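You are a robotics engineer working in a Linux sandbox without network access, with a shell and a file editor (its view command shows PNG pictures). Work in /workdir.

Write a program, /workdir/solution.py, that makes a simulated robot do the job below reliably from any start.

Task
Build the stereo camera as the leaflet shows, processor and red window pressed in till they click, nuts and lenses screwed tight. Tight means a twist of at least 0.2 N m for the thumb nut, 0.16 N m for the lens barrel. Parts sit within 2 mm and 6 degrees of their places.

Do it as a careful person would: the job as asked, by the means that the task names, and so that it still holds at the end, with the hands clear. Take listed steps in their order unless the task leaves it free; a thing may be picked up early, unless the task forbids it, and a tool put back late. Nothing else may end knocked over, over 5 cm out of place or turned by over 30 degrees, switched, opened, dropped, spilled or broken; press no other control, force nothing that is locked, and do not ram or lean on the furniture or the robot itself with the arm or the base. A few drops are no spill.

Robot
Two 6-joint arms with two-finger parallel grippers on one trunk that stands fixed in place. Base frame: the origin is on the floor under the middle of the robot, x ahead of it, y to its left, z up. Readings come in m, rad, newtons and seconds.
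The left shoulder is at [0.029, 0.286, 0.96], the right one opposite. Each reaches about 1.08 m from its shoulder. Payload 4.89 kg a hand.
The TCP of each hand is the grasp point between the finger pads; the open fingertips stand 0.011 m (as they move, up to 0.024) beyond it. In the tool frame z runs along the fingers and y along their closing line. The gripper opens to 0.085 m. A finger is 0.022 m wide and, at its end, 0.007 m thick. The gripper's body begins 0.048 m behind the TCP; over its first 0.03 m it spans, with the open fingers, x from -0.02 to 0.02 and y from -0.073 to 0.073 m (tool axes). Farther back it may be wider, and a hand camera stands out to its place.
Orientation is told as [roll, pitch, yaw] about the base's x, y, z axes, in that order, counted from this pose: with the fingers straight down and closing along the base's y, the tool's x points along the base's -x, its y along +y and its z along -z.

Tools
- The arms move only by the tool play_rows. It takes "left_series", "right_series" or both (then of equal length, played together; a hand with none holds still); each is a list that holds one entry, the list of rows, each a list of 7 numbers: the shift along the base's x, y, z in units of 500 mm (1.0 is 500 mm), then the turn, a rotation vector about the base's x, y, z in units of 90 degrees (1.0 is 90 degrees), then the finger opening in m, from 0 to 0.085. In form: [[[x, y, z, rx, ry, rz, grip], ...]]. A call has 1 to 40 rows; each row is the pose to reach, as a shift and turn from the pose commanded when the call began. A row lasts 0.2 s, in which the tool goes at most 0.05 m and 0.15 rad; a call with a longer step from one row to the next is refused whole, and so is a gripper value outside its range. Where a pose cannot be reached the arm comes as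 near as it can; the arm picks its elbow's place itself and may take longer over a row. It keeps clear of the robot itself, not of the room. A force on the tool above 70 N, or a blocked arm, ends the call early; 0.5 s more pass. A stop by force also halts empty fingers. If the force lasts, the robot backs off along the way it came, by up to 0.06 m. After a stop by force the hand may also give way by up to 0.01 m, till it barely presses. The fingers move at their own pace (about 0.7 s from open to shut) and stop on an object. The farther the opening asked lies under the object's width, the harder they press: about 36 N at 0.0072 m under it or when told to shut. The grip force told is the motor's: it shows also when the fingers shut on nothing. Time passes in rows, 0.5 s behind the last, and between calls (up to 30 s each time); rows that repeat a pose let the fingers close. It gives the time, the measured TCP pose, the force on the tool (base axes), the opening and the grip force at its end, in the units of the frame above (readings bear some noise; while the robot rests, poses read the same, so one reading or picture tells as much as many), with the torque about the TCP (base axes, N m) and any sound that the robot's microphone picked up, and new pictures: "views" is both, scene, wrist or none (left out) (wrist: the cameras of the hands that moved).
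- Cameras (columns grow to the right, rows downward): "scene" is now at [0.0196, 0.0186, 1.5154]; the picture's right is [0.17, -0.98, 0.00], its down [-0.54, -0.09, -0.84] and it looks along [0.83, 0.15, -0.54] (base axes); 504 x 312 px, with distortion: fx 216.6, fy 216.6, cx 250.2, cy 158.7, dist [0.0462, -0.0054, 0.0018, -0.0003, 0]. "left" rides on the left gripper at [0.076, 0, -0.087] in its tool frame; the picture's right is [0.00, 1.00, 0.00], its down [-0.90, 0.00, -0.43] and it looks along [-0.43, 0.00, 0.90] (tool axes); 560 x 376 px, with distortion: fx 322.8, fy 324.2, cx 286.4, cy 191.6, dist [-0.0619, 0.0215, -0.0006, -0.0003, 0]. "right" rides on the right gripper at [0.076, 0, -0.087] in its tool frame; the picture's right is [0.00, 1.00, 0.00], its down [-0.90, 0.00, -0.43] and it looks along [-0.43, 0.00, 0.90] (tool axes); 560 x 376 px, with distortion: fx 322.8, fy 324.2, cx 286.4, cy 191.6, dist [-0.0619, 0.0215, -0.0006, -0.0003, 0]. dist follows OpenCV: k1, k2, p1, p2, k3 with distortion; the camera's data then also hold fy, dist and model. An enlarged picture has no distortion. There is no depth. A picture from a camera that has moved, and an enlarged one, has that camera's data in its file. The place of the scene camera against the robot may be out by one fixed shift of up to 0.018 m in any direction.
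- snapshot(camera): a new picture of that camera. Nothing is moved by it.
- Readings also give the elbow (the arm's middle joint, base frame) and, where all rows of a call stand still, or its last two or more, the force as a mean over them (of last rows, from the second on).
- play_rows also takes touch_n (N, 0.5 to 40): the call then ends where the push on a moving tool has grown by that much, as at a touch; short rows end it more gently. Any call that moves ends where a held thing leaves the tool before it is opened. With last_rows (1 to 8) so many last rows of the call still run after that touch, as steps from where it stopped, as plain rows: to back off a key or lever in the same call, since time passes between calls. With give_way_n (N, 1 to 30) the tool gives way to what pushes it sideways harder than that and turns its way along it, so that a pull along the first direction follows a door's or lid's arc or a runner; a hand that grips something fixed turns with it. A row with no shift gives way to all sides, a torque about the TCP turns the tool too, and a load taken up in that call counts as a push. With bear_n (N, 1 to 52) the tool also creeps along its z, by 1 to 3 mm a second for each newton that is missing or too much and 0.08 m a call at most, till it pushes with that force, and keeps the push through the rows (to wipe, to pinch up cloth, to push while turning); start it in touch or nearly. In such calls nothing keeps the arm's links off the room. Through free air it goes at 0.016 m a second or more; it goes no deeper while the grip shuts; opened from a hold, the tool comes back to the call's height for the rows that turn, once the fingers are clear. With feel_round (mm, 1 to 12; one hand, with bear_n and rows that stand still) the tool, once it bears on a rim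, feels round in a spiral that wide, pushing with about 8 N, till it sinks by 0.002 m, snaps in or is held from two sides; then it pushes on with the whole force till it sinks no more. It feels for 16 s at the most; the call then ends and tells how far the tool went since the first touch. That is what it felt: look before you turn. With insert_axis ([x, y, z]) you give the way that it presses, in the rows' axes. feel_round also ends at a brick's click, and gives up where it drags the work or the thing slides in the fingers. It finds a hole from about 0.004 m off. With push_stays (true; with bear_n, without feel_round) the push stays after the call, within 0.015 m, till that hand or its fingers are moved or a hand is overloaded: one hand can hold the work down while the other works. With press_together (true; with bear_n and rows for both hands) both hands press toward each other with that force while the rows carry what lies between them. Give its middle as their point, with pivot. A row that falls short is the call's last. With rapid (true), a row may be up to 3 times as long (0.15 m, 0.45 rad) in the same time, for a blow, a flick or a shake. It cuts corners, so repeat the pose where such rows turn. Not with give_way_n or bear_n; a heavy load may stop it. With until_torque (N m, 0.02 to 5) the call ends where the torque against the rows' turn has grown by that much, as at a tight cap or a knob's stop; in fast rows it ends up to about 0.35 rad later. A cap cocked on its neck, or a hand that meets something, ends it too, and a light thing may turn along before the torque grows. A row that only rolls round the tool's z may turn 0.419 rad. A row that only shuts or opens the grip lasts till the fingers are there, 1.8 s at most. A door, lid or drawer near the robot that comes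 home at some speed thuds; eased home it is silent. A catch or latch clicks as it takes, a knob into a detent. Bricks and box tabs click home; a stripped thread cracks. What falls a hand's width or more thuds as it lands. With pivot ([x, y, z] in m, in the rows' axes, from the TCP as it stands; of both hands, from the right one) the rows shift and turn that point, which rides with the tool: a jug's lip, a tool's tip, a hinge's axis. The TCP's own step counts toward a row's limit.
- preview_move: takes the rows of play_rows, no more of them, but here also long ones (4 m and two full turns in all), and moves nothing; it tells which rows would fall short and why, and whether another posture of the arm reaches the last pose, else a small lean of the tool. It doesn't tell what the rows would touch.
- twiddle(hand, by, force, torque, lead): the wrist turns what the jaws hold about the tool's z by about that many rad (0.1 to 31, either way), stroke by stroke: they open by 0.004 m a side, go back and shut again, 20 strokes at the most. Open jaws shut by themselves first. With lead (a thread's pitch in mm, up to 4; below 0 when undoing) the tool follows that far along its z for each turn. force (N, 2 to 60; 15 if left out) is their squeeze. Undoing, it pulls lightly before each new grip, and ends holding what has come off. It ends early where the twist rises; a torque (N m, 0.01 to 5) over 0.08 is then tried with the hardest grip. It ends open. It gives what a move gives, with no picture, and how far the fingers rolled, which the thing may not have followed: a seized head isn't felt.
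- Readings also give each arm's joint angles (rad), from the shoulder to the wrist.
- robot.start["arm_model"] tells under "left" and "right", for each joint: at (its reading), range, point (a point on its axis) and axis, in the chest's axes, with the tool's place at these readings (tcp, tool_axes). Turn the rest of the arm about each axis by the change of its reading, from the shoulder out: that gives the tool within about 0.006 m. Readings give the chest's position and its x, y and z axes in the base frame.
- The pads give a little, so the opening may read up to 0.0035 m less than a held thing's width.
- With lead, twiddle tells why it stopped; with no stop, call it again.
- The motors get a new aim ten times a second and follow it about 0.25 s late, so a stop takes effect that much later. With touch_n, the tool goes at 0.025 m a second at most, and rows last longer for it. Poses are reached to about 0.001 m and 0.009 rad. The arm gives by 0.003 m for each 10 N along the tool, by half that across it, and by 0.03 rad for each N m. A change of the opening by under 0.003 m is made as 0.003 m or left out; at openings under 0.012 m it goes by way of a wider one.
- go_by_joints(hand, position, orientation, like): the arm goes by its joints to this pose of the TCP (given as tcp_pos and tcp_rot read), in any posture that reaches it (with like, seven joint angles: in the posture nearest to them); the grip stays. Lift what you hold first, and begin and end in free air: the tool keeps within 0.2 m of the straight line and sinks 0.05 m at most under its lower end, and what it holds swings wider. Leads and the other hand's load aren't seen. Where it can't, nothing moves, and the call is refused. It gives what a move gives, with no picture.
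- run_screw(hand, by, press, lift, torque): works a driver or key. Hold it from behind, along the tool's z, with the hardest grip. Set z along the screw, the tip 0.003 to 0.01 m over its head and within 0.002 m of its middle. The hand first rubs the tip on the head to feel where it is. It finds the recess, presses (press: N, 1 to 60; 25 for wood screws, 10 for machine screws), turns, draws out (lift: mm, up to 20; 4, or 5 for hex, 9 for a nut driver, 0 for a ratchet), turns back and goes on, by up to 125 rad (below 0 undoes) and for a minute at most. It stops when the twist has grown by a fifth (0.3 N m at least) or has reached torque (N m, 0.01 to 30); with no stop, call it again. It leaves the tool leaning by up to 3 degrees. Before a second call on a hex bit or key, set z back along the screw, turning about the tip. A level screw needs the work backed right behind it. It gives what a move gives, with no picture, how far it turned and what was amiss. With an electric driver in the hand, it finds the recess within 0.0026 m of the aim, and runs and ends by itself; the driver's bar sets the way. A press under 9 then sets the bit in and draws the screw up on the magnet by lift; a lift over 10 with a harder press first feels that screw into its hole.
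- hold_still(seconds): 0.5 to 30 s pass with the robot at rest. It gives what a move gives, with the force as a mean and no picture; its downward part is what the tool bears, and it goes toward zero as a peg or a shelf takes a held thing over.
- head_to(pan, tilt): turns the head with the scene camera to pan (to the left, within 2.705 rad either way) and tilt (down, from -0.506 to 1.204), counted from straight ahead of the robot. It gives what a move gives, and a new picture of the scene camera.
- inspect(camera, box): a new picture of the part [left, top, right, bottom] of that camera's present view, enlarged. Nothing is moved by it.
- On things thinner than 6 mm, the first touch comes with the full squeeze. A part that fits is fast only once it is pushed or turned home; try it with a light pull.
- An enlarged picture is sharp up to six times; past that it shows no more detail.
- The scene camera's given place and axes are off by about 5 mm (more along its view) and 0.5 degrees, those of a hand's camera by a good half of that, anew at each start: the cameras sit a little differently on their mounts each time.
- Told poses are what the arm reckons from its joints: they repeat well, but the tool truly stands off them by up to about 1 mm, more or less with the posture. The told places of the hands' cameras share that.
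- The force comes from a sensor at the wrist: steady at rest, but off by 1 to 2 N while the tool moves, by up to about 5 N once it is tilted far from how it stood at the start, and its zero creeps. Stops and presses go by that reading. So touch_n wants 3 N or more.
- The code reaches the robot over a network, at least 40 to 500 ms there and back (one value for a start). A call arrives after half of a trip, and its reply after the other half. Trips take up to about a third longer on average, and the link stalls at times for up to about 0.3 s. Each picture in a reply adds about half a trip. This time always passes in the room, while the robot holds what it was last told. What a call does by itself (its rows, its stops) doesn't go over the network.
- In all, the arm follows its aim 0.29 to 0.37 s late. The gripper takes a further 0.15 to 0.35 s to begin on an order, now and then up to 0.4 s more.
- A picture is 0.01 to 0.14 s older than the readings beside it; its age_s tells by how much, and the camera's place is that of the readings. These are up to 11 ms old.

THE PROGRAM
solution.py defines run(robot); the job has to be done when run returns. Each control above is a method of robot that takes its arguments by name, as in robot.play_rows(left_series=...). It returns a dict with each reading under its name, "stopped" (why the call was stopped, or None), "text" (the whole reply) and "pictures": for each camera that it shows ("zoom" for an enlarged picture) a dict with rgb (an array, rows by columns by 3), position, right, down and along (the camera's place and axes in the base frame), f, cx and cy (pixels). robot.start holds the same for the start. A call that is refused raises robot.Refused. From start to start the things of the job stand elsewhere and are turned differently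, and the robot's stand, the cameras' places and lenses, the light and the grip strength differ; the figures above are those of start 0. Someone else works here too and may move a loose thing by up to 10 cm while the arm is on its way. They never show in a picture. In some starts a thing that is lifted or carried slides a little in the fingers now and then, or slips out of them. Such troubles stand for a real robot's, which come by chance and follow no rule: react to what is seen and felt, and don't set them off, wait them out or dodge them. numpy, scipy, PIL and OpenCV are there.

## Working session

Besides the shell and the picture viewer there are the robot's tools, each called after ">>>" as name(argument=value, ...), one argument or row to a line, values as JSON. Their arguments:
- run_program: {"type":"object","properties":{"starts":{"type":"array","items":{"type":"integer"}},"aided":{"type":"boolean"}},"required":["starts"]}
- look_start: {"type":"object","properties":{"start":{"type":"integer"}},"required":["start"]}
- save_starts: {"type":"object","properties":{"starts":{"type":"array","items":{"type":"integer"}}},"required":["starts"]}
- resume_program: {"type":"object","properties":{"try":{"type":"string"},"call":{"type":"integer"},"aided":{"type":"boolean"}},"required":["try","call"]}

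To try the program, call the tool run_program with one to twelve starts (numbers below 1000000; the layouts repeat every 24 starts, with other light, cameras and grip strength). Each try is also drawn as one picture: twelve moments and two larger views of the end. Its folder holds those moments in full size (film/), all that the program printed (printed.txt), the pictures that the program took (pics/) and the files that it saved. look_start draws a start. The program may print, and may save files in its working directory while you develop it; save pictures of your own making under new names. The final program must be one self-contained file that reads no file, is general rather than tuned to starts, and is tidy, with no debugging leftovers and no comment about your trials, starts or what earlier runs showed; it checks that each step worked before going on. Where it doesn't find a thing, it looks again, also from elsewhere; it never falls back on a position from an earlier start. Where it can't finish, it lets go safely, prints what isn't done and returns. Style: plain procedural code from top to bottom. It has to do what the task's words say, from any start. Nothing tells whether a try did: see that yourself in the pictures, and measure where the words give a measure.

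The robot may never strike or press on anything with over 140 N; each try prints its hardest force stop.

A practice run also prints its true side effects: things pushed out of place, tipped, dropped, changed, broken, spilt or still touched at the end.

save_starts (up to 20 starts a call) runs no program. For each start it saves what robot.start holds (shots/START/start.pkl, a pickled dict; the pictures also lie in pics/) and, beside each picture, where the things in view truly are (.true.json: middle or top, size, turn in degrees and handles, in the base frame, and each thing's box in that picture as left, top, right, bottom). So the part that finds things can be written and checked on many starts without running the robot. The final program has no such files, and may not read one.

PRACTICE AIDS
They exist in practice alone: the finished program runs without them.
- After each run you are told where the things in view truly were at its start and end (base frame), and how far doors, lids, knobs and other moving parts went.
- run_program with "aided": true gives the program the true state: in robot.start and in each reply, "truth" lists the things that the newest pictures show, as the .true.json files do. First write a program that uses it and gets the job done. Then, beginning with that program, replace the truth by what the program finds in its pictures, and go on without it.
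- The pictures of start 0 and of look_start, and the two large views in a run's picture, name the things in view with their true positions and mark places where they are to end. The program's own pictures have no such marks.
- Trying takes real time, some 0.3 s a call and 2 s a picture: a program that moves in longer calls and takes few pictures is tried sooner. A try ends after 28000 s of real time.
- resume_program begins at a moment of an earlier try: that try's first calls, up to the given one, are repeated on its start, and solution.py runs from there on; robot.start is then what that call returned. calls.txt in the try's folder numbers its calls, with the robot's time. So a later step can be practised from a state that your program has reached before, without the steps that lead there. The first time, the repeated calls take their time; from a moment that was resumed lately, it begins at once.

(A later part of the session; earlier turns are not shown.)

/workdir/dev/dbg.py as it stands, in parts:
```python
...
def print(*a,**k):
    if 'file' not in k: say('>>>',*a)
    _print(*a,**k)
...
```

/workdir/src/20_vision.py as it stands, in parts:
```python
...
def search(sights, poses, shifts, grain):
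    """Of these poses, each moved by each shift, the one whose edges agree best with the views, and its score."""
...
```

>>> run_program(
  starts=[164,167,168,169,170,171,172,173,174,175,176,177],
)

```text
start 164: the program ran to its end; ended at 1189 s after 648 calls; force stops 0; side effects: none; picture: runs/059_start164/film.png
truly, at the start (base frame, m): back plate middle [0.784, -0.061, 0.752], turned 92.0 degrees; sensor board middle [0.671, -0.066, 0.747], turned -134.0 degrees; sensor board middle [0.835, -0.262, 0.747], turned 149.0 degrees; dot projector middle [0.812, -0.404, 0.752], turned 59.0 degrees; front cover middle [0.911, 0.07, 0.757], turned -92.0 degrees; processor module middle [0.713, 0.233, 0.749], turned 134.0 degrees; thumb nut middle [0.863, 0.39, 0.747], turned -162.0 degrees; thumb nut middle [0.661, -0.142, 0.747], turned 70.0 degrees; projector window middle [0.664, -0.212, 0.748], turned 59.0 degrees; lens barrel middle [0.682, 0.418, 0.756], turned 34.0 degrees; lens barrel middle [0.866, -0.118, 0.756], turned 51.0 degrees
truly, at the end (base frame, m): back plate middle [0.785, -0.062, 0.752], turned 91.0 degrees; filter cell middle [0.787, -0.116, 0.768], turned -55.0 degrees; front cover middle [0.785, -0.062, 0.767], turned 91.0 degrees; thumb nut middle [0.787, -0.174, 0.762], turned 149.0 degrees; thumb nut middle [0.784, 0.051, 0.762], turned 15.0 degrees; projector window middle [0.785, -0.044, 0.786], turned 120.0 degrees; lens barrel middle [0.784, -0.007, 0.796], turned 12.0 degrees; lens barrel middle [0.786, -0.117, 0.796], turned 60.0 degrees
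The stereo camera is built.

start 167: the program ran to its end; ended at 1138 s after 642 calls; force stops 0; side effects: none; picture: runs/059_start167/film.png
truly, at the start (base frame, m): back plate middle [0.847, 0.175, 0.752], turned -107.0 degrees; sensor board middle [0.653, 0.348, 0.747], turned 108.0 degrees; filter cell middle [0.682, 0.217, 0.747], turned 73.0 degrees; sensor board middle [0.686, -0.003, 0.747], turned -52.0 degrees; filter cell middle [0.883, -0.125, 0.747], turned 129.0 degrees; dot projector middle [0.626, -0.053, 0.752], turned -143.0 degrees; front cover middle [0.96, 0.078, 0.757], turned -89.0 degrees; processor module middle [0.955, 0.246, 0.749], turned -67.0 degrees; thumb nut middle [0.968, 0.356, 0.747], turned 62.0 degrees; thumb nut middle [0.635, 0.211, 0.747], turned -68.0 degrees; projector window middle [0.686, 0.079, 0.748], turned 30.0 degrees; lens barrel middle [0.736, 0.415, 0.756], turned -144.0 degrees; lens barrel middle [0.932, -0.112, 0.756], turned 89.0 degrees
truly, at the end (base frame, m): back plate middle [0.845, 0.175, 0.752], turned -112.0 degrees; front cover middle [0.845, 0.174, 0.767], turned -112.0 degrees; thumb nut middle [0.886, 0.28, 0.762], turned 81.0 degrees; thumb nut middle [0.803, 0.07, 0.762], turned -95.0 degrees; projector window middle [0.839, 0.158, 0.786], turned 98.0 degrees; lens barrel middle [0.825, 0.123, 0.796], turned -159.0 degrees; lens barrel middle [0.866, 0.225, 0.796], turned 117.0 degrees
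The stereo camera is built.

start 168: the program ran to its end; ended at 1295 s after 702 calls; force stops 0; side effects: none; picture: runs/059_start168/film.png
truly, at the start (base frame, m): back plate middle [0.843, 0.052, 0.752], turned -71.0 degrees; sensor board middle [0.708, 0.435, 0.747], turned 56.0 degrees; filter cell middle [0.609, 0.216, 0.747], turned 58.0 degrees; sensor board middle [0.803, -0.385, 0.747], turned -24.0 degrees; filter cell middle [0.737, -0.379, 0.747], turned -157.0 degrees; dot projector middle [0.911, -0.151, 0.752], turned -105.0 degrees; front cover middle [0.698, 0.088, 0.757], turned -102.0 degrees; processor module middle [0.805, 0.389, 0.749], turned 160.0 degrees; thumb nut middle [0.827, 0.305, 0.747], turned 25.0 degrees; thumb nut middle [0.701, -0.217, 0.747], turned -169.0 degrees; projector window middle [0.774, -0.156, 0.748], turned 9.0 degrees; lens barrel middle [0.919, 0.301, 0.756], turned -31.0 degrees; lens barrel middle [0.984, -0.024, 0.756], turned 130.0 degrees
truly, at the end (base frame, m): back plate middle [0.821, 0.081, 0.752], turned -101.0 degrees; front cover middle [0.822, 0.081, 0.767], turned -101.0 degrees; thumb nut middle [0.842, 0.192, 0.762], turned -2.0 degrees; thumb nut middle [0.801, -0.03, 0.762], turned -153.0 degrees; projector window middle [0.818, 0.064, 0.786], turned 58.0 degrees; lens barrel middle [0.811, 0.027, 0.796], turned -34.0 degrees; lens barrel middle [0.832, 0.136, 0.796], turned 139.0 degrees
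Setback: the sensor board slipped out of the fingers
Setback: the sensor board is not where it was
The stereo camera is built.

start 169: the program ran to its end; ended at 1253 s after 646 calls; force stops 0; side effects: none; picture: runs/059_start169/film.png
truly, at the start (base frame, m): back plate middle [0.824, 0.114, 0.752], turned -92.0 degrees; sensor board middle [0.69, 0.43, 0.747], turned 9.0 degrees; filter cell middle [0.728, 0.194, 0.747], turned 159.0 degrees; sensor board middle [0.851, -0.348, 0.747], turned 51.0 degrees; filter cell middle [0.951, 0.18, 0.747], turned -95.0 degrees; dot projector middle [0.786, -0.074, 0.752], turned -148.0 degrees; front cover middle [0.987, -0.105, 0.757], turned 82.0 degrees; processor module middle [0.879, 0.302, 0.749], turned -22.0 degrees; thumb nut middle [1.026, 0.199, 0.747], turned -89.0 degrees; thumb nut middle [0.738, -0.195, 0.747], turned -108.0 degrees; projector window middle [0.711, -0.121, 0.748], turned -135.0 degrees; lens barrel middle [0.836, 0.474, 0.756], turned -33.0 degrees; lens barrel middle [0.706, 0.07, 0.756], turned 74.0 degrees
truly, at the end (base frame, m): back plate middle [0.82, 0.114, 0.752], turned -95.0 degrees; front cover middle [0.82, 0.114, 0.767], turned -95.0 degrees; thumb nut middle [0.829, 0.227, 0.762], turned -111.0 degrees; thumb nut middle [0.811, 0.001, 0.762], turned -92.0 degrees; projector window middle [0.819, 0.096, 0.786], turned 176.0 degrees; lens barrel middle [0.825, 0.169, 0.796], turned -47.0 degrees; lens barrel middle [0.816, 0.06, 0.796], turned 76.0 degrees
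The stereo camera is built.

start 170: the program ran to its end; ended at 1054 s after 584 calls; force stops 0; side effects: none; picture: runs/059_start170/film.png
truly, at the start (base frame, m): back plate middle [0.776, 0.258, 0.752], turned 79.0 degrees; sensor board middle [0.678, 0.325, 0.747], turned 118.0 degrees; filter cell middle [0.707, 0.445, 0.747], turned 59.0 degrees; sensor board middle [0.647, -0.24, 0.747], turned 7.0 degrees; filter cell middle [0.654, 0.175, 0.747], turned -49.0 degrees; dot projector middle [0.726, -0.173, 0.752], turned -31.0 degrees; front cover middle [0.911, 0.097, 0.757], turned 88.0 degrees; processor module middle [0.857, 0.429, 0.749], turned -100.0 degrees; thumb nut middle [0.911, 0.327, 0.747], turned 56.0 degrees; thumb nut middle [0.762, -0.217, 0.747], turned 82.0 degrees; projector window middle [0.711, -0.001, 0.748], turned -56.0 degrees; lens barrel middle [0.92, 0.434, 0.756], turned -161.0 degrees; lens barrel middle [0.647, 0.048, 0.756], turned -138.0 degrees
truly, at the end (base frame, m): back plate middle [0.777, 0.257, 0.752], turned 79.0 degrees; front cover middle [0.777, 0.257, 0.767], turned 79.0 degrees; thumb nut middle [0.799, 0.368, 0.762], turned 83.0 degrees; thumb nut middle [0.755, 0.146, 0.762], turned 99.0 degrees; projector window middle [0.78, 0.274, 0.786], turned 25.0 degrees; lens barrel middle [0.766, 0.203, 0.796], turned 180.0 degrees; lens barrel middle [0.787, 0.311, 0.796], turned -113.0 degrees
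The stereo camera is built.

start 171: the program ran to its end; ended at 1584 s after 811 calls; force stops 0; side effects: none; picture: runs/059_start171/film.png
truly, at the start (base frame, m): back plate middle [0.795, 0.145, 0.752], turned -90.0 degrees; sensor board middle [0.677, 0.44, 0.747], turned 17.0 degrees; filter cell middle [0.989, 0.306, 0.747], turned -62.0 degrees; sensor board middle [0.691, 0.167, 0.747], turned 3.0 degrees; filter cell middle [0.711, 0.027, 0.747], turned -72.0 degrees; dot projector middle [0.765, -0.109, 0.752], turned -92.0 degrees; front cover middle [0.949, 0.121, 0.757], turned 91.0 degrees; processor module middle [0.859, 0.23, 0.749], turned -12.0 degrees; thumb nut middle [0.763, 0.432, 0.747], turned -146.0 degrees; thumb nut middle [0.679, 0.088, 0.747], turned -37.0 degrees; projector window middle [0.877, -0.073, 0.748], turned -173.0 degrees; lens barrel middle [0.747, 0.506, 0.756], turned 140.0 degrees; lens barrel middle [0.771, -0.179, 0.756], turned 130.0 degrees
truly, at the end (base frame, m): back plate middle [0.795, 0.144, 0.752], turned -91.0 degrees; front cover middle [0.795, 0.145, 0.767], turned -91.0 degrees; thumb nut middle [0.797, 0.257, 0.762], turned 178.0 degrees; thumb nut middle [0.793, 0.031, 0.762], turned -110.0 degrees; projector window middle [0.795, 0.127, 0.786], turned 100.0 degrees; lens barrel middle [0.794, 0.09, 0.796], turned 115.0 degrees; lens barrel middle [0.796, 0.2, 0.796], turned 144.0 degrees
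Setback: the front cover has slid in the fingers
Setback: the front cover slipped out of the fingers
Setback: the front cover slipped out of the fingers
Setback: the thumb nut is not where it was
Setback: the red window slipped out of the fingers
Setback: the red window slipped out of the fingers
The stereo camera is built.

start 172: the program ran to its end; ended at 1178 s after 638 calls; force stops 0; side effects: none; picture: runs/059_start172/film.png
truly, at the start (base frame, m): back plate middle [0.798, 0.115, 0.752], turned -96.0 degrees; sensor board middle [0.689, 0.239, 0.747], turned 164.0 degrees; filter cell middle [0.724, 0.182, 0.747], turned 113.0 degrees; sensor board middle [0.658, -0.148, 0.747], turned -152.0 degrees; filter cell middle [0.892, -0.193, 0.747], turned -105.0 degrees; dot projector middle [0.617, 0.035, 0.752], turned -36.0 degrees; front cover middle [0.919, 0.263, 0.757], turned 77.0 degrees; processor module middle [0.632, 0.467, 0.749], turned 15.0 degrees; thumb nut middle [0.737, 0.302, 0.747], turned 31.0 degrees; thumb nut middle [0.737, -0.152, 0.747], turned -162.0 degrees; projector window middle [0.784, -0.105, 0.748], turned 137.0 degrees; lens barrel middle [0.798, 0.306, 0.756], turned 54.0 degrees; lens barrel middle [0.922, 0.01, 0.756], turned 143.0 degrees
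truly, at the end (base frame, m): back plate middle [0.795, 0.114, 0.752], turned -105.0 degrees; front cover middle [0.795, 0.114, 0.767], turned -105.0 degrees; thumb nut middle [0.824, 0.223, 0.762], turned -2.0 degrees; thumb nut middle [0.765, 0.005, 0.762], turned -156.0 degrees; projector window middle [0.79, 0.096, 0.786], turned 77.0 degrees; lens barrel middle [0.781, 0.061, 0.796], turned 31.0 degrees; lens barrel middle [0.809, 0.167, 0.796], turned 146.0 degrees
The stereo camera is built.

start 173: the program ran to its end; ended at 1144 s after 594 calls; force stops 0; side effects: none; picture: runs/059_start173/film.png
truly, at the start (base frame, m): back plate middle [0.819, 0.032, 0.752], turned 104.0 degrees; sensor board middle [0.775, 0.216, 0.747], turned -73.0 degrees; filter cell middle [0.716, 0.177, 0.747], turned -149.0 degrees; sensor board middle [0.661, 0.078, 0.747], turned -149.0 degrees; filter cell middle [0.698, -0.11, 0.747], turned -167.0 degrees; dot projector middle [0.705, -0.238, 0.752], turned -163.0 degrees; front cover middle [0.951, 0.183, 0.757], turned -102.0 degrees; processor module middle [0.659, 0.164, 0.749], turned 31.0 degrees; thumb nut middle [0.647, 0.236, 0.747], turned -47.0 degrees; thumb nut middle [0.801, -0.259, 0.747], turned -161.0 degrees; projector window middle [0.653, -0.035, 0.748], turned 174.0 degrees; lens barrel middle [0.83, 0.372, 0.756], turned 98.0 degrees; lens barrel middle [0.837, -0.169, 0.756], turned -30.0 degrees
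truly, at the end (base frame, m): back plate middle [0.82, 0.032, 0.752], turned 103.0 degrees; filter cell middle [0.832, -0.02, 0.768], turned -170.0 degrees; front cover middle [0.82, 0.032, 0.767], turned 103.0 degrees; thumb nut middle [0.795, 0.143, 0.762], turned -116.0 degrees; thumb nut middle [0.844, -0.078, 0.762], turned -171.0 degrees; projector window middle [0.816, 0.05, 0.786], turned 142.0 degrees; lens barrel middle [0.808, 0.086, 0.796], turned 81.0 degrees; lens barrel middle [0.832, -0.022, 0.796], turned -26.0 degrees; wooden sleeve middle [0.815, 0.645, 0.808], turned -90.0 degrees
The stereo camera is built.

start 174: the program ran to its end; ended at 1224 s after 598 calls; force stops 0; side effects: none; picture: runs/059_start174/film.png
truly, at the start (base frame, m): back plate middle [0.783, 0.018, 0.752], turned -88.0 degrees; sensor board middle [0.651, 0.042, 0.747], turned 81.0 degrees; filter cell middle [0.679, -0.034, 0.747], turned 136.0 degrees; sensor board middle [0.905, -0.154, 0.747], turned -175.0 degrees; filter cell middle [0.64, -0.336, 0.747], turned -24.0 degrees; dot projector middle [0.902, -0.246, 0.752], turned 157.0 degrees; front cover middle [0.924, 0.094, 0.757], turned 102.0 degrees; processor module middle [0.661, 0.202, 0.749], turned 20.0 degrees; thumb nut middle [0.783, 0.342, 0.747], turned 54.0 degrees; thumb nut middle [0.683, -0.246, 0.747], turned 68.0 degrees; projector window middle [0.651, -0.156, 0.748], turned 137.0 degrees; lens barrel middle [0.916, 0.268, 0.756], turned -84.0 degrees; lens barrel middle [0.748, -0.191, 0.756], turned -23.0 degrees
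truly, at the end (base frame, m): back plate middle [0.774, 0.018, 0.752], turned -97.0 degrees; front cover middle [0.775, 0.018, 0.767], turned -96.0 degrees; thumb nut middle [0.787, 0.13, 0.762], turned 31.0 degrees; thumb nut middle [0.762, -0.094, 0.762], turned 41.0 degrees; projector window middle [0.772, 0.0, 0.787], turned -169.0 degrees; lens barrel middle [0.781, 0.073, 0.796], turned -113.0 degrees; lens barrel middle [0.768, -0.037, 0.796], turned -28.0 degrees
The stereo camera is built.

start 175: the program ran to its end; ended at 1049 s after 613 calls; force stops 0; side effects: none; picture: runs/059_start175/film.png
truly, at the start (base frame, m): back plate middle [0.728, 0.208, 0.752], turned -179.0 degrees; sensor board middle [0.738, 0.369, 0.747], turned -111.0 degrees; filter cell middle [0.74, 0.109, 0.747], turned 162.0 degrees; sensor board middle [0.698, -0.272, 0.747], turned 66.0 degrees; filter cell middle [0.646, 0.06, 0.747], turned -109.0 degrees; dot projector middle [0.713, -0.116, 0.752], turned -82.0 degrees; front cover middle [0.915, 0.145, 0.757], turned -90.0 degrees; processor module middle [0.864, 0.31, 0.749], turned 118.0 degrees; thumb nut middle [0.79, 0.045, 0.747], turned 95.0 degrees; thumb nut middle [0.853, 0.099, 0.747], turned -170.0 degrees; projector window middle [0.781, -0.162, 0.748], turned 100.0 degrees; lens barrel middle [1.018, 0.104, 0.756], turned 47.0 degrees; lens barrel middle [0.926, -0.053, 0.756], turned -30.0 degrees
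truly, at the end (base frame, m): back plate middle [0.725, 0.21, 0.752], turned 177.0 degrees; front cover middle [0.725, 0.21, 0.767], turned 178.0 degrees; thumb nut middle [0.612, 0.215, 0.762], turned 70.0 degrees; thumb nut middle [0.838, 0.204, 0.762], turned 169.0 degrees; projector window middle [0.707, 0.21, 0.786], turned 97.0 degrees; lens barrel middle [0.67, 0.212, 0.796], turned 52.0 degrees; lens barrel middle [0.78, 0.207, 0.796], turned -31.0 degrees
The stereo camera is built.

start 176: the program ran to its end; ended at 1352 s after 662 calls; force stops 0; side effects: none; picture: runs/059_start176/film.png
truly, at the start (base frame, m): back plate middle [0.792, 0.059, 0.752], turned 88.0 degrees; sensor board middle [0.796, 0.304, 0.747], turned 91.0 degrees; filter cell middle [0.782, 0.248, 0.747], turned -80.0 degrees; sensor board middle [0.712, 0.049, 0.747], turned -76.0 degrees; filter cell middle [0.932, -0.123, 0.747], turned 160.0 degrees; dot projector middle [0.761, -0.114, 0.752], turned -24.0 degrees; front cover middle [0.965, 0.091, 0.757], turned -69.0 degrees; processor module middle [0.897, 0.279, 0.749], turned 116.0 degrees; thumb nut middle [0.86, 0.164, 0.747], turned 69.0 degrees; thumb nut middle [0.873, -0.124, 0.747], turned -145.0 degrees; projector window middle [0.817, -0.293, 0.748], turned 47.0 degrees; lens barrel middle [0.77, 0.415, 0.756], turned 31.0 degrees; lens barrel middle [0.714, -0.063, 0.756], turned 150.0 degrees
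truly, at the end (base frame, m): back plate middle [0.793, 0.059, 0.752], turned 81.0 degrees; filter cell middle [0.785, 0.004, 0.768], turned 151.0 degrees; front cover middle [0.793, 0.059, 0.767], turned 81.0 degrees; thumb nut middle [0.811, 0.17, 0.762], turned 39.0 degrees; thumb nut middle [0.776, -0.053, 0.762], turned -127.0 degrees; projector window middle [0.796, 0.076, 0.786], turned 124.0 degrees; lens barrel middle [0.802, 0.113, 0.796], turned -2.0 degrees; lens barrel middle [0.785, 0.004, 0.796], turned 162.0 degrees
Setback: the sensor board slipped out of the fingers
Setback: the sensor board has slid in the fingers
The stereo camera is built.

start 177: the program ran to its end; ended at 1212 s after 610 calls; force stops 0; side effects: none; picture: runs/059_start177/film.png
truly, at the start (base frame, m): back plate middle [0.741, 0.107, 0.752], turned 108.0 degrees; sensor board middle [0.658, 0.349, 0.747], turned 149.0 degrees; filter cell middle [0.707, -0.108, 0.747], turned 146.0 degrees; sensor board middle [0.716, -0.256, 0.747], turned 27.0 degrees; filter cell middle [0.762, -0.065, 0.747], turned 15.0 degrees; dot projector middle [0.687, -0.168, 0.752], turned -116.0 degrees; front cover middle [0.943, 0.31, 0.757], turned -71.0 degrees; processor module middle [0.799, 0.437, 0.749], turned 163.0 degrees; thumb nut middle [0.744, 0.393, 0.747], turned -108.0 degrees; thumb nut middle [0.634, 0.072, 0.747], turned 158.0 degrees; projector window middle [0.853, -0.178, 0.748], turned 58.0 degrees; lens barrel middle [0.727, 0.298, 0.756], turned 163.0 degrees; lens barrel middle [0.964, 0.127, 0.756], turned 47.0 degrees
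truly, at the end (base frame, m): back plate middle [0.744, 0.11, 0.752], turned 103.0 degrees; front cover middle [0.745, 0.11, 0.767], turned 103.0 degrees; thumb nut middle [0.769, 0.0, 0.762], turned -174.0 degrees; thumb nut middle [0.72, 0.22, 0.762], turned 104.0 degrees; projector window middle [0.741, 0.127, 0.786], turned 131.0 degrees; lens barrel middle [0.732, 0.163, 0.796], turned 149.0 degrees; lens barrel middle [0.757, 0.056, 0.796], turned 52.0 degrees
Setback: the sensor board is not where it was
The stereo camera is built.
```

```bash
cd /workdir && python3 dev/margins.py 059; grep -n "relay\|lay_out\|follow_turn\|work" runs/059_start168/trace.txt | head -20; cat dev/margins.py
```

```text
059_start164 l00 r00 found 13 | low  | off  | stuck {'cove6': 1} | press {} | strokes [8, 7, 5, 5]
059_start167 l99 r00 found 13 | low  | off  | stuck {'proj1': 1, 'filt4': 1} | press {} | strokes [7, 8, 5, 5]
059_start168 l00 r00 found 13 | low boar3:boar.02#44 | off  | stuck {} | press {} | strokes [7, 7, 5, 5]
059_start169 l00 r00 found 13 | low  | off  | stuck {'proc0': 1} | press {} | strokes [7, 7, 5, 5]
059_start170 l95 l99 r99 found 13 | low  | off  | stuck {} | press {} | strokes [8, 7, 5, 5]
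059_start171 l93 l00 r99 found 13 | low cove6:cove.62#65 nut7:nut.08#81 | off  | stuck {'filt5': 1} | press {} | strokes [7, 7, 5, 5]
059_start172 l00 r00 found 13 | low  | off  | stuck {} | press {} | strokes [7, 7, 5, 5]
059_start173 l96 l96 r95 r00 found 13 | low  | off  | stuck {'boar3': 1} | press {} | strokes [7, 7, 5, 5]
059_start174 l98 r97 found 13 | low  | off wind9:1.1 | stuck {} | press {} | strokes [8, 7, 5, 5]
059_start175 l00 r00 found 13 | low  | off  | stuck {} | press {} | strokes [8, 7, 5, 5]
059_start176 l97 r00 found 13 | low  | off  | stuck {} | press {} | strokes [7, 7, 5, 5]
059_start177 l94 l98 r00 found 13 | low boar3:boar.13#40 | off  | stuck {} | press {} | strokes [8, 7, 5, 5]
import glob,re,sys,numpy as np
for r in sorted(sum((glob.glob('runs/%s_*'%a) for a in sys.argv[1:]),[])):
    L=open(r+'/trace.txt').read().splitlines(); out=[]; step=None; lows=[]; tries={}; strokes={}; cal=[]; found=''; offs=[]; conf=False; bears={}
    for i,l in enumerate(L):
        m=re.search(r'=== step (\d+) (\w+)',l)
        if m: step=m[2][:4]+m[1]
        m=re.search(r'calibrate (\w)\w+ ([\d.]+)',l)
        if m: cal.append(m[1]+m[2][-2:])
        m=re.search(r'found (\d+)',l)
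        if m: found=m[1]
        m=re.search(r'see (\d+) (\w+) share ([\d.]+) n (\d+) d \[(.*?)\] \[(.*?)\]',l)
        if m:
            if float(m[3])<0.68: lows.append('%s:%s%s#%s'%(step,m[2][:4],m[3][1:],m[1]))
            last=m
        if "confirm (" in l: conf=True
        if conf and '   truth' in l:
            conf=False; d=np.array(last[5].split(),float)
            if np.linalg.norm(d)>1.0: offs.append('%s:%.1f'%(step,np.linalg.norm(d)))
        if "'until_torque': 0.1}" in l: strokes[step]=strokes.get(step,0)+1
        if "{'bear_n': 5}" in l: tries[step]=tries.get(step,0)+1
        m=re.search(r"\{'bear_n': (32|45)\}",l)
        if m: bears[step]=m[1]
    print(r[5:],' '.join(cal),'found',found,'| low',' '.join(lows),'| off',' '.join(offs),'| stuck',tries,'| press',bears,'| strokes',list(strokes.values()))
```

```bash
cd /workdir && cat src/30_arm.py; sed -n 95,200p src/10_models.py
```

```text
# ---------------------------------------------------------------- Moving the arms

def call(control, **arguments):
    try:
        reply = getattr(bench["robot"], control)(**arguments)
    except bench["robot"].Refused as refusal:
        raise Setback(f"{control} was refused: {refusal}")
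    sounds = reply["text"].partition("heard:")[2]
    bench["clicked"] |= "snap" in sounds or "click" in sounds
    if "left_tcp_pos" in reply:
        bench["readings"] = reply
        for hand, state in hands.items():
            if state["load"]:
                state["load"]["pose"] = tool(hand) @ state["in_hand"]
    return reply


def reading(hand, name):
    return np.array(bench["readings"][f"{hand}_{name}"], float)


def gap_of(hand):
    return 1000 * reading(hand, "opening")


def tool(hand):
    turn = Rotation.from_euler("xyz", reading(hand, "tcp_rot")).as_rotvec()
    return frame(1000 * reading(hand, "tcp_pos"), turn) @ DOWN


def aim(hand):
    """The pose last commanded, from which rows are counted."""
    return hands[hand]["aim"]


def posture(hand, pose):
    """For a pose of the tool: how far the arm stays short of its full stretch and of the table, its heading
    and the wrist's roll."""
    wrist = carry(pose, -242 * Z) - hands[hand]["shoulder"]
    heading = np.arctan2(wrist[1], wrist[0]) + SIDES[hand] * np.arcsin(134 / max(norm(wrist[:2]), 134))
    across = np.array([-np.sin(heading), np.cos(heading), 0])
    link = np.cross(pose[:3, 2], across)
    link /= norm(link)
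    joint = wrist - 100 * link - (wrist @ across) * across
    slack = min(816.8 - norm(joint), joint[2] + hands[hand]["shoulder"][2] - TABLE - 100)
    return slack, heading, np.arctan2(-link @ pose[:3, 1], -link @ pose[:3, 0])


def coordinates(hand, pose):
    """A pose as place, lean and yaw, with the yaw counted the way that the wrist can get there."""
    axis = np.cross(-Z, pose[:3, 2])
    lean = axis * np.arccos(min(-pose[2, 2], 1.0)) / (norm(axis) + 1e-12)
    _, heading, roll = posture(hand, pose)
    yaw = heading + roll + wrap(yaw_of(frame(turn=-lean) @ pose @ DOWN) - heading - roll)
    return np.r_[pose[:3, 3], lean, yaw]


def pose_at(station):
    """The pose that has these coordinates."""
    return frame(station[:3], station[3:6]) @ frame(turn=station[6] * Z) @ DOWN


def play(hand, poses, **options):
    """Takes the tool through the poses, a row each."""
    start, turn, rows = aim(hand), np.zeros(3), []
    for pose in poses:
        short = twist(pose @ inv(start))[3:]
        turn = short if norm(short - turn) < pi else short * (1 - 2 * pi / norm(short))
        rows.append([*(pose - start)[:3, 3] / 500, *turn / (pi / 2), hands[hand]["opening"] / 1000])
    reply = call("play_rows", **{f"{hand}_series": [rows]}, **options)
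    told, real, stopped = poses[-1].copy(), tool(hand), reply["stopped"]
    if norm(twist(told @ inv(real))[3:]) > 0.03 or stopped and "row's line" not in stopped:
        told = real
    miss = (real - told)[:3, 3]
    told[:3, 3] += miss * np.where(np.abs(miss) > 1.3, 1, 0.3)
    hands[hand]["aim"] = told
    load = hands[hand]["load"]
    if load and ("left the tool" in (stopped or "") or gap_of(hand) < PARTS[load["kind"]]["width"] - 5):
        let_go(hand, FINGER_ROOM)
        lose(load)
        raise Setback(f"the {PARTS[load['kind']]['name']} slipped out of the fingers")
    return reply


def move(hand, goal, pace=45, **options):
    """Goes straight to the goal, by at most pace mm a row, and tells whether nothing stopped it."""
    start, end = coordinates(hand, aim(hand)), coordinates(hand, goal)
    way = end - start
    count = int(max(norm(way[:3]) / pace, (norm(way[3:6]) + abs(way[6])) / 0.13)) + 1
    speeds = np.r_[0.25, 0.6, np.ones(count - 1), 0.5, 0.15] if count > 1 and pace > 10 else np.ones(count)
    stations = start + np.outer(np.r_[np.cumsum(speeds) / speeds.sum(), 1], way)
    poses = [pose_at(station) for station in stations]
    for rows in np.array_split(np.array(poses), len(poses) // 41 + 1):
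        if play(hand, rows, **options)["stopped"]:
            return False
    return True


def set_fingers(hand, opening):
    hands[hand]["opening"] = float(np.clip(opening, 0, 85))
    play(hand, [aim(hand)] * 3)


def let_go(hand, room):
    load, hands[hand]["load"] = hands[hand]["load"], None
    set_fingers(hand, max(PARTS[load["kind"]]["width"], gap_of(hand)) + room)


def bear(hand, force):
    """Pushes along the fingers with this force for a moment."""
    play(hand, [aim(hand)] * 10, bear_n=force)


def roll_of(hand):
    return posture(hand, tool(hand))[2]


def spin(hand, start, end, pace, lead=0, **options):
    """From the start pose, rolls the wrist to the end by at most pace a row, rising by the lead for each turn.
    Tells what stopped it, if anything."""
    angle = end - roll_of(hand)
    speeds = np.r_[0, 0, np.minimum([0.05, 0.15, 0.3], pace), np.full(int(abs(angle) / pace), pace)]
    turns = angle * np.cumsum(speeds) / speeds.sum()
    poses = [raised(start @ frame(turn=-turn * Z), lead * turn / (2 * pi)) for turn in turns]
    return play(hand, poses, **options)["stopped"]



def part(name, edges, solids, radius, height, period, width, grip_at, grip_yaws=np.arange(24) * pi / 12):
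    """The first two edges are the part's outline, the others are marks on it. The period is the turn after which
    it is the same again: 0 for a round one. It is held by its first solid, across its width, with the fingertips
    at the height grip_at and the tool at one of the yaws."""
    return {"name": name, "edges": np.concatenate(edges), "marks": np.concatenate(edges[2:]),
            "solids": np.array(solids), "corners": np.concatenate([corners_of(solid) for solid in solids]),
            "radius": radius, "height": height, "period": period, "long": radius > 100,
            "width": width, "grip_at": grip_at, "grip_yaws": grip_yaws}


PARTS = {
    "plate": part("back plate", plate_edges(), plate_solids(), 132, 24, 2 * pi, 58, 2, (0, pi)),
    "processor": part("processor", processor_edges(), [block(16, 26, 1.6, 18), block(22, 38, 0, 1.6)],
                      22, 18.5, pi, 16, 7.5, (pi / 2, -pi / 2)),
    "projector": part("dot projector",
                      [ring(7.07, 22.5, GOLD, side=FAR), ring(6.98, 0.2, GOLD, side=NEAR),
                       ring(3.97, 24.1, GOLD, hole=True)],
                      [drum(7, 0, 24)], 7, 24, 0, 14, 10),
    "board": part("sensor board",
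                  [rectangle(40.63, 40.63, 1.6, GREEN, side=FAR), rectangle(40.83, 40.83, 0, GREEN, side=NEAR),
                   ring(12.5, 13.1, -GREENER, side=FAR), ring(12.5, 1.6, -GREENER, side=NEAR),
                   ring(3.1, 1.65, RED, (16.53, 16.53)), ring(3.1, 1.65, RED, (-16.53, -16.53))],
                  [drum(12.5, 0, 13.4), block(41, 41, 0, 1.6)], 29, 13.6, pi, 25, 4),
    "filter": part("filter cell",
                   [ring(9.06, 12.75, RED, side=FAR), ring(8.96, 0.56, RED, side=NEAR),
                    ring(6.55, 13.4, RED, hole=True)],
                   [drum(9, 0, 13.5)], 9, 14, 0, 18, 7),
    "cover": part("front cover", cover_edges(),
                  [block(160, 54, 0, 28.5), block(254, 28, 0, 4.3), drum(16.7, 0, 34.5, (55, 0)),
                   drum(16.7, 0, 34.5, (-55, 0)), drum(11, 0, 31.5, (18, 0))],
                  128, 35, 2 * pi, 54, 6, (0, pi)),
    "nut": part("thumb nut",
                [ring(12.24, 15.18, GREY, side=FAR), ring(12.82, 14.8, GREY, side=NEAR),
                 ring(3.49, 15, LIGHT, side=FAR, hole=True), ring(3.49, 14.6, LIGHT, side=NEAR, hole=True),
                 ring(3.4, 0.1, LIGHT, hole=True)],
                [drum(12.8, 5, 14.8), drum(8, 0, 5)], 13, 15, 0, 25.5, 4),
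    "window": part("red window",
                   [ring(11.03, 14.3, RED, side=FAR), ring(11, 3.82, RED, side=NEAR), ring(6.98, 16.1, RED, hole=True)],
                   [drum(11, 4, 15), drum(7, 0, 4)], 11, 16, 0, 22, 7),
    "lens": part("lens barrel",
                 [ring(15.4, 32.7, DARK, side=FAR), ring(15.96, 6, DARK, side=NEAR),
                  stripe(15.73, 28.95, 30.45, LIGHT)],
                 [drum(16, 6, 32.5), drum(12.5, 0, 6)], 16.5, 33, 0, 32.6, 17.5),
}
# Each part's colour against the table's, as logarithms: of red over green, of blue over green, and of brightness.
COLOURS = {"plate": (0.15, 0.1, 0), "processor": (0.55, 0.87, -0.8), "projector": (0.24, -0.68, -0.55),
           "board": (-0.58, -0.32, -0.65), "filter": (0.7, -0.7, -0.5), "cover": (-0.26, 0.38, -0.35),
           "nut": (0.15, 0.1, 0.15), "window": (1.1, 0.02, -0.7), "lens": (0.12, 0.1, -1.1)}
TUMBLING = ("processor", "projector", "filter", "nut", "window", "lens")


def top_up(pose):
    return pose[2, 2] > 0.84


def contour(kind, pose, eye):
    """The edges to look for: the part's own while its top faces up, else the rims and flanks of its solids."""
    model = PARTS[kind]
    if top_up(pose) or kind not in TUMBLING:
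        return model["edges"]
    side, edges = np.cross(Z, carry(inv(pose), eye)), [model["marks"]]
    for solid in model["solids"]:
        sx, sy, (low, high) = width_of(solid, X), width_of(solid, Y), ends_of(solid)
        if model["period"]:
            edges += [rectangle(sx, sy, z, ANY) for z in (low, high)]
            flanks = [(s * sx * X + t * sy * Y) / 2 for s in (1, -1) for t in (1, -1)]
        else:
            edges += [ring(sx / 2 - 0.2, z, ANY) for z in (low + 0.2, high - 0.2)]
            flanks = [s * sx / 2 * side / norm(side) for s in (1, -1)]
        edges += [line(flank + low * Z, flank + high * Z, flank / norm(flank), ANY, step=1.3) for flank in flanks]
    return np.concatenate(edges)


# The leaflet's steps. For each: the part, its place along the back plate, and heights above the table of its
# underside: where it clears what it goes into, under which it has found its way in, where it comes to
# rest, and where it is home.
STEPS = [dict(zip(("kind", "x", "over", "entered", "rest", "home"), step)) for step in (
    ("processor", -19, 19.5, 15.2, 13.1, 12),
    ("projector", 18, 20.5, 14.5, 10, 10),
    ("board", 55, 21, 16, 12, 12),
    ("board", -55, 21, 16, 12, 12),
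    ("filter", 55, 28.5, 23.3, 21.1, 21.1),
    ("filter", -55, 28.5, 23.3, 21.1, 21.1),
    ("cover", 0, 38, 16, 10, 10),
    ("nut", 113, 27, 22.8, 21.3, 14.3),
    ("nut", -113, 27, 22.8, 21.3, 14.3),
    ("window", 18, 45, 41, 39, 37.9),
    ("lens", 55, 47.5, 43.8, 42.5, 38.5),
    ("lens", -55, 47.5, 43.8, 42.5, 38.5))]
PRESSED = {"processor": 18.4, "window": 15.7}     # the height of the face to press on
SCREWED = {"nut": 0.2, "lens": 0.16}            # the twist that counts as tight, in N m
PITCH = 1


def tip_reach(opening):
    """How far the fingertips stand beyond the TCP."""
    return np.interp(opening, [20, 40, 60, 72, 85], [24.2, 22.6, 19.0, 15.7, 10.95])


def finger_edges(opening):
    tip, inner = tip_reach(opening), opening / 2
    edges = []
    for s in (1, -1):
        edges += [line((10.95, s * (inner + 1.55), tip - 36), (10.95, s * (inner + 1.55), tip - 8), -s * Y, LIGHT),
                  line((10.95, s * (inner + 6.58), tip - 33), (10.95, s * (inner + 6.58), tip - 13), s * Y, LIGHT),
```

```bash
cd /workdir && grep -n "=== step\|see .* plate\|see .* cover\|until_torque': 0.[23]\|until_torque': 0.18" runs/059_start168/trace.txt | cut -c1-210 | sed -n 1,100p
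```

```text
41:[  81 c65]    see 15 plate share 1.00 n 297 d [-0.16  0.83 -0.11] [ 0.07  0.07 -0.02] at [842.78  52.24 739.89]
42:[  87 c69]    see 16 plate share 0.98 n 281 d [ 0.38 -0.46  0.03] [ 0.07 -0.09  0.  ] at [842.47  51.73 739.92]
46:[ 101 c75] === step 0 processor -19
51:[ 128 c89]    see 19 plate share 1.00 n 251 d [-0.05  0.1  -0.01] [ 0.02 -0.07  0.08] at [820.38  80.03 739.99]
58:[ 141 c99]    see 22 plate share 1.00 n 261 d [ 0.21  0.09 -0.06] [0.19 0.   0.03] at [820.43  79.81 739.94]
64:[ 154 c108]    see 24 plate share 1.00 n 280 d [-0.2   0.16 -0.06] [ 0.18 -0.02 -0.02] at [820.62  79.98 739.94]
67:[ 154 c109] === step 1 projector 18
72:[ 187 c125]    see 28 plate share 0.98 n 128 d [-0.1   0.22  0.46] [ 0.05 -0.06  0.09] at [820.86  80.04 740.46]
80:[ 201 c135]    see 31 plate share 1.00 n 173 d [0.85 0.3  0.36] [ 0.15 -0.11 -0.03] at [821.    79.14 740.36]
83:[ 201 c136] === step 2 board 55
93:[ 230 c151]    see 35 plate share 0.95 n 304 d [-0.05 -1.47 -0.04] [ 0.13 -0.01 -0.03] at [819.56  79.46 739.96]
97:[ 239 c156] === step 2 board 55
102:[ 258 c167]    see 39 plate share 1.00 n 105 d [-0.48  1.52  0.25] [ 0.2  -0.06 -0.12] at [821.14  79.65 740.25]
110:[ 271 c176]    see 42 plate share 1.00 n 117 d [ 0.18 -0.25  0.34] [0.23 0.07 0.03] at [820.87  79.52 740.34]
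113:[ 271 c177] === step 3 board -55
119:[ 290 c186]    see 45 plate share 0.98 n 255 d [ 0.84 -1.3   0.03] [ 0.12 -0.04  0.04] at [819.43  78.94 740.03]
123:[ 293 c189] === step 3 board -55
128:[ 316 c201]    see 49 plate share 1.00 n 108 d [-0.79  0.86  0.12] [ 0.07  0.1  -0.03] at [820.43  79.56 740.12]
136:[ 331 c211]    see 52 plate share 0.93 n 96 d [0.12 0.04 0.17] [-0.07 -0.21  0.09] at [820.44  79.43 740.17]
139:[ 331 c212] === step 4 filter 55
155:[ 374 c237] === step 5 filter -55
177:[ 449 c280] === step 6 cover 0
179:[ 456 c284]    see 70 cover share 0.93 n 383 d [-0.46  0.55 -0.25] [-0.02  0.   -0.15] at [697.73  87.83 739.75]
180:[ 462 c288]    see 71 cover share 0.92 n 274 d [ 0.36 -0.24  0.2 ] [-0.03 -0.08 -0.05] at [697.43  87.54 739.96]
181:[ 467 c291]    see 72 plate share 1.00 n 112 d [ 0.22 -0.76  0.05] [ 0.03  0.02 -0.47] at [820.42  79.56 740.05]
182:[ 467 c292]    see 73 cover share 0.92 n 282 d [-0.14  0.    0.11] [ 0.05  0.03 -0.02] at [734.24  49.64 792.67]
183:[ 473 c295]    see 74 cover share 0.93 n 280 d [ 0.   -0.03  0.02] [-0.07  0.01 -0.02] at [820.09  79.42 778.09]
189:[ 486 c301]    see 75 cover share 0.92 n 368 d [-0.36  0.04 -0.31] [-0.03  0.17 -0.03] at [820.52  79.9  749.73]
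191:[ 486 c301] === step 7 nut 113
196:[ 511 c314]    see 78 plate share 1.00 n 36 d [-0.15  0.38  0.25] [ 0.04 -0.26 -0.05] at [820.81  79.64 740.25]
203:[ 526 c324]    see 81 plate share 0.80 n 35 d [0.13 0.17 0.05] [ 0.01 -0.05  0.17] at [820.95  79.48 740.05]
214:[ 639 c368]       right {'until_torque': 0.22, 'bear_n': 8.52} p [800.5 -31.7 784.6] F [ 0.6  0.5 -0.1] T [-0.01  0.07 -0.07] gap 25.6/28 row 12 (right hand): the torque grew by the amount asked; the comman
216:[ 649 c374]       right {'until_torque': 0.32, 'bear_n': 8.43} p [800.5 -31.6 781.5] F [-0.5 -0.2  5.4] T [-0.05  0.11  0.11] gap 25.6/28    roll -0.27
218:[ 660 c380]       right {'until_torque': 0.32, 'bear_n': 8.43} p [801.4 -31.4 781.4] F [-0.3 -0.1  5. ] T [-0.09  0.04  0.02] gap 25.6/28    roll -0.27
220:[ 672 c386]       right {'until_torque': 0.32, 'bear_n': 8.43} p [800.4 -31.3 781.1] F [1.2 0.1 7. ] T [-0.04  0.06 -0.02] gap 25.9/28    roll -0.27
222:[ 684 c392]       right {'until_torque': 0.32, 'bear_n': 8.37} p [801.3 -32.1 780. ] F [1.5 2.4 8.2] T [-0.03  0.04  0.11] gap 25.9/28    roll -0.28
225:[ 689 c397]    see 83 plate share 0.94 n 51 d [-1.26 -0.08  0.06] [ 0.05 -0.08  0.2 ] at [820.97  80.63 740.06]
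228:[ 696 c402]    see 85 cover share 0.97 n 457 d [-0.22  0.46  0.06] [0.05 0.05 0.03] at [821.45  80.78 750.06]
229:[ 696 c402] === step 8 nut -113
234:[ 719 c414]    see 88 plate share 1.00 n 43 d [0.42 0.11 0.01] [ 0.    0.01 -0.09] at [821.49  80.35 740.01]
242:[ 733 c424]    see 91 plate share 1.00 n 46 d [-0.17 -0.19  0.05] [0.04 0.05 0.01] at [821.33  80.55 740.05]
253:[ 847 c468]       left {'until_torque': 0.22, 'bear_n': 8.28} p [842.7 191.5 781.4] F [ 0.3 -0.6  6.6] T [ 0.09 -0.01  0.09] gap 25.6/28    roll -0.35
255:[ 856 c474]       left {'until_torque': 0.22, 'bear_n': 8.4} p [840.7 193.1 785.3] F [-0.1 -0.8  0.1] T [ 0.06  0.02 -0.04] gap 25.6/28 row 5 (left hand): the torque grew by the amount asked; the commanded 
257:[ 866 c480]       left {'until_torque': 0.32, 'bear_n': 8.37} p [841.5 192.3 782.7] F [-1.9  2.6  7.3] T [0.12 0.1  0.15] gap 25.9/27    roll -0.27
259:[ 878 c486]       left {'until_torque': 0.32, 'bear_n': 8.37} p [842.5 191.9 782.8] F [-0.9 -0.8  7.5] T [0.1  0.08 0.14] gap 25.9/28    roll -0.27
261:[ 889 c492]       left {'until_torque': 0.32, 'bear_n': 8.49} p [842.4 191.8 781.8] F [ 0.1 -0.1  6.9] T [ 0.13 -0.01  0.17] gap 25.9/28    roll -0.27
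263:[ 901 c498]       left {'until_torque': 0.32, 'bear_n': 8.28} p [841.8 192.3 782.2] F [ 0.3 -0.1  7.4] T [0.04 0.08 0.16] gap 25.9/28    roll -0.28
266:[ 907 c503]    see 93 plate share 1.00 n 54 d [-0.28 -0.23  0.03] [ 0.02  0.02 -0.3 ] at [820.85  80.93 740.03]
269:[ 914 c508]    see 95 cover share 1.00 n 442 d [ 0.24 -0.55 -0.11] [-0.01 -0.05 -0.04] at [820.26  80.8  749.89]
270:[ 914 c508] === step 9 window 18
275:[ 938 c520]    see 98 cover share 0.97 n 186 d [-0.44  1.54  0.1 ] [-0.06 -0.06  0.14] at [821.85  80.94 750.1 ]
282:[ 950 c529]    see 101 cover share 0.92 n 299 d [ 0.23 -0.12  0.04] [-0.08 -0.13  0.01] at [821.69  80.74 750.04]
288:[ 964 c538]    see 103 cover share 0.94 n 300 d [-0.13  0.32 -0.03] [-0.06 -0.18 -0.02] at [822.03  80.81 749.97]
291:[ 964 c539] === step 10 lens 55
296:[ 996 c553]    see 107 cover share 0.87 n 160 d [-0.22 -0.68 -0.22] [-0.09  0.09 -0.  ] at [821.39  81.15 749.78]
303:[1010 c563]    see 110 cover share 0.88 n 158 d [ 0.29  0.21 -0.24] [ 0.07  0.03 -0.08] at [821.54  80.83 749.76]
312:[1090 c597]       left {'until_torque': 0.18, 'bear_n': 8.34} p [811.4  27.3 822.7] F [-0.3 -0.5 -0.1] T [ 0.09 -0.05 -0.19] gap 32.0/28 row 5 (left hand): the torque grew by the amount asked; the commanded
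314:[1099 c603]       left {'until_torque': 0.28, 'bear_n': 8.37} p [812.3  26.9 822.9] F [-0.4 -0.3  0.2] T [ 0.05 -0.05 -0.25] gap 32.4/28 row 5 (left hand): the torque grew by the amount asked; the commanded
317:[1104 c608]    see 112 cover share 0.98 n 137 d [ 0.51 -0.42 -0.22] [-0.04  0.09  0.14] at [821.24  80.6  749.78]
320:[1111 c613]    see 114 cover share 0.98 n 230 d [ 0.3  -0.23 -0.06] [0.02 0.   0.23] at [820.96  80.35 749.94]
321:[1111 c613] === step 11 lens -55
332:[1174 c640]    see 119 cover share 0.84 n 161 d [-0.74  0.61 -0.21] [-0.06 -0.17 -0.52] at [821.7   80.96 749.79]
340:[1187 c650]    see 122 cover share 0.98 n 98 d [-0.29 -0.16 -0.22] [ 0.24 -0.06  0.15] at [821.6   81.28 749.78]
349:[1270 c684]       left {'until_torque': 0.18, 'bear_n': 8.34} p [832.1 135.1 822.4] F [-0.9 -0.2  0.7] T [ 0.04 -0.07 -0.22] gap 32.4/28 row 5 (left hand): the torque grew by the amount asked; the commanded
351:[1278 c690]       left {'until_torque': 0.28, 'bear_n': 8.219999999999999} p [832.1 135.3 822.1] F [-0.5  0.   1. ] T [ 0.07 -0.06 -0.2 ] gap 32.4/28 row 5 (left hand): the torque grew by the amount asked; 
354:[1284 c695]    see 124 cover share 0.99 n 75 d [ 0.1  -0.24 -0.14] [ 0.03 -0.02 -0.14] at [821.44  81.23 749.86]
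357:[1290 c700]    see 126 cover share 0.99 n 102 d [ 0.21 -0.26 -0.01] [0.   0.   0.22] at [821.14  81.08 749.99]
```

```bash
cd /workdir && python3 - <<'E'
import glob,re
rows=[]
for r in sorted(glob.glob('runs/05[4-9]_*')):
    try: L=open(r+'/trace.txt').read().splitlines()
    except: continue
    step=None; o={}; g=None
    for l in L:
        m=re.search(r'=== step (\d+) (\w+)',l)
        if m: step=m[2]+m[1]
        m=re.search(r"'until_torque': (0\.\d+), 'bear_n': ([\d.]+)",l)
        if m:
            g=float(m[2])/0.3
            t=round(float(m[1]),2); first=t in(0.22,0.18)
            o[step]=o.get(step,'')+(('T' if first else 'M') if 'torque grew' in l else ('t' if first else 'm'))
    if g: rows.append((round(g,1),r[5:],' '.join(o.values())))
for x in sorted(rows): print(*x)
E
```

```text
22.2 056_start152 Tmmmm Tmmmm TM TM
22.3 055_start140 tTmmmm Tmmmm TM TM
22.3 056_start149 Tmmmm Tmmmm TM TM
22.8 058_start163 Tmmmm Tmmmm TM TM
23.0 055_start136 Tmmmm Tmmmm TM TM
23.5 059_start176 Tmmmm Tmmmm TM TM
23.9 054_start122 Tmmmm Tmmmm TM TM
23.9 058_start155 Tmmmm Tmmmm TM TM
24.1 055_start142 tttTmmmm Tmmmm TM TM
26.6 054_start130 tTmmmm Tmmmm TM TM
27.2 059_start171 Tmmmm TmmmM TM TM
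27.4 054_start120 Tmmmm Tmmmm TM TM
27.4 059_start168 Tmmmm tTmmmm TM TM
27.7 055_start137 Tmmmm Tmmmm TM TM
27.7 055_start138 Tmmmm Tmmmm TM TM
27.9 054_start124 Tmmmm Tmmmm TM TM
27.9 054_start126 TM TmmM TM TM
28.7 054_start128 Tmmmm TM TM TM
28.8 058_start161 TmM TmmmM TM TM
29.0 056_start150 Tmmmm Tmmmm TM TM
29.0 058_start159 Tmmmm Tmmmm TM TM
29.7 056_start144 Tmmmm tTmmmm TM TM
30.0 055_start143 Tmmmm Tmmmm TM TM
30.6 058_start164 TmM
30.7 058_start166 Tmmmm Tmmmm TM TM
31.0 059_start164 TmM Tmmmm TM TM
31.4 059_start172 Tmmmm Tmmmm TM TM
33.3 059_start169 Tmmmm Tmmmm TM TM
33.7 054_start121 TM TM TM TM
33.7 059_start175 TM TM TM TM
34.8 058_start160 Tmmmm TM TM TM
35.0 056_start153 Tmmmm TM TM TM
35.1 058_start165 TmmM Tmmmm TM TM
35.2 056_start147 TmmM TmM TM TM
36.3 054_start129 Tmmmm TM TM TM
36.5 059_start170 TM TM TM TM
36.6 056_start146 TM TM TM TM
36.7 056_start151 TM TM TM TM
37.7 054_start131 TM TM TM TM
37.9 055_start135 TM TM TM TM
38.5 056_start154 TmmmM TmmmM TM TM
38.5 058_start156 TM TM TM TM
38.7 055_start139 TM TM TM TM
39.0 058_start162 TmM TM TM TM
39.5 054_start127 TM TM TM TM
39.6 057_start145 TmM TM TM TM
40.0 059_start174 TM TM TM TM
40.5 058_start158 TM TM TM TM
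41.6 059_start173 TM TmM TM TM
42.0 055_start134 TM TM TM TM
42.0 056_start148 TM TM TM TM
43.0 058_start157 TM TM TM TM
43.7 056_start133 TM TM TM TM
44.0 054_start125 TM TM TM TM
44.1 054_start123 TM TM TM TM
44.1 055_start133 TM TM TM
44.2 059_start177 TM TM TM TM
44.4 055_start132 TM TM TM TM
44.8 055_start141 TM TM TM TM
44.9 059_start167 TM TM TM TM
```

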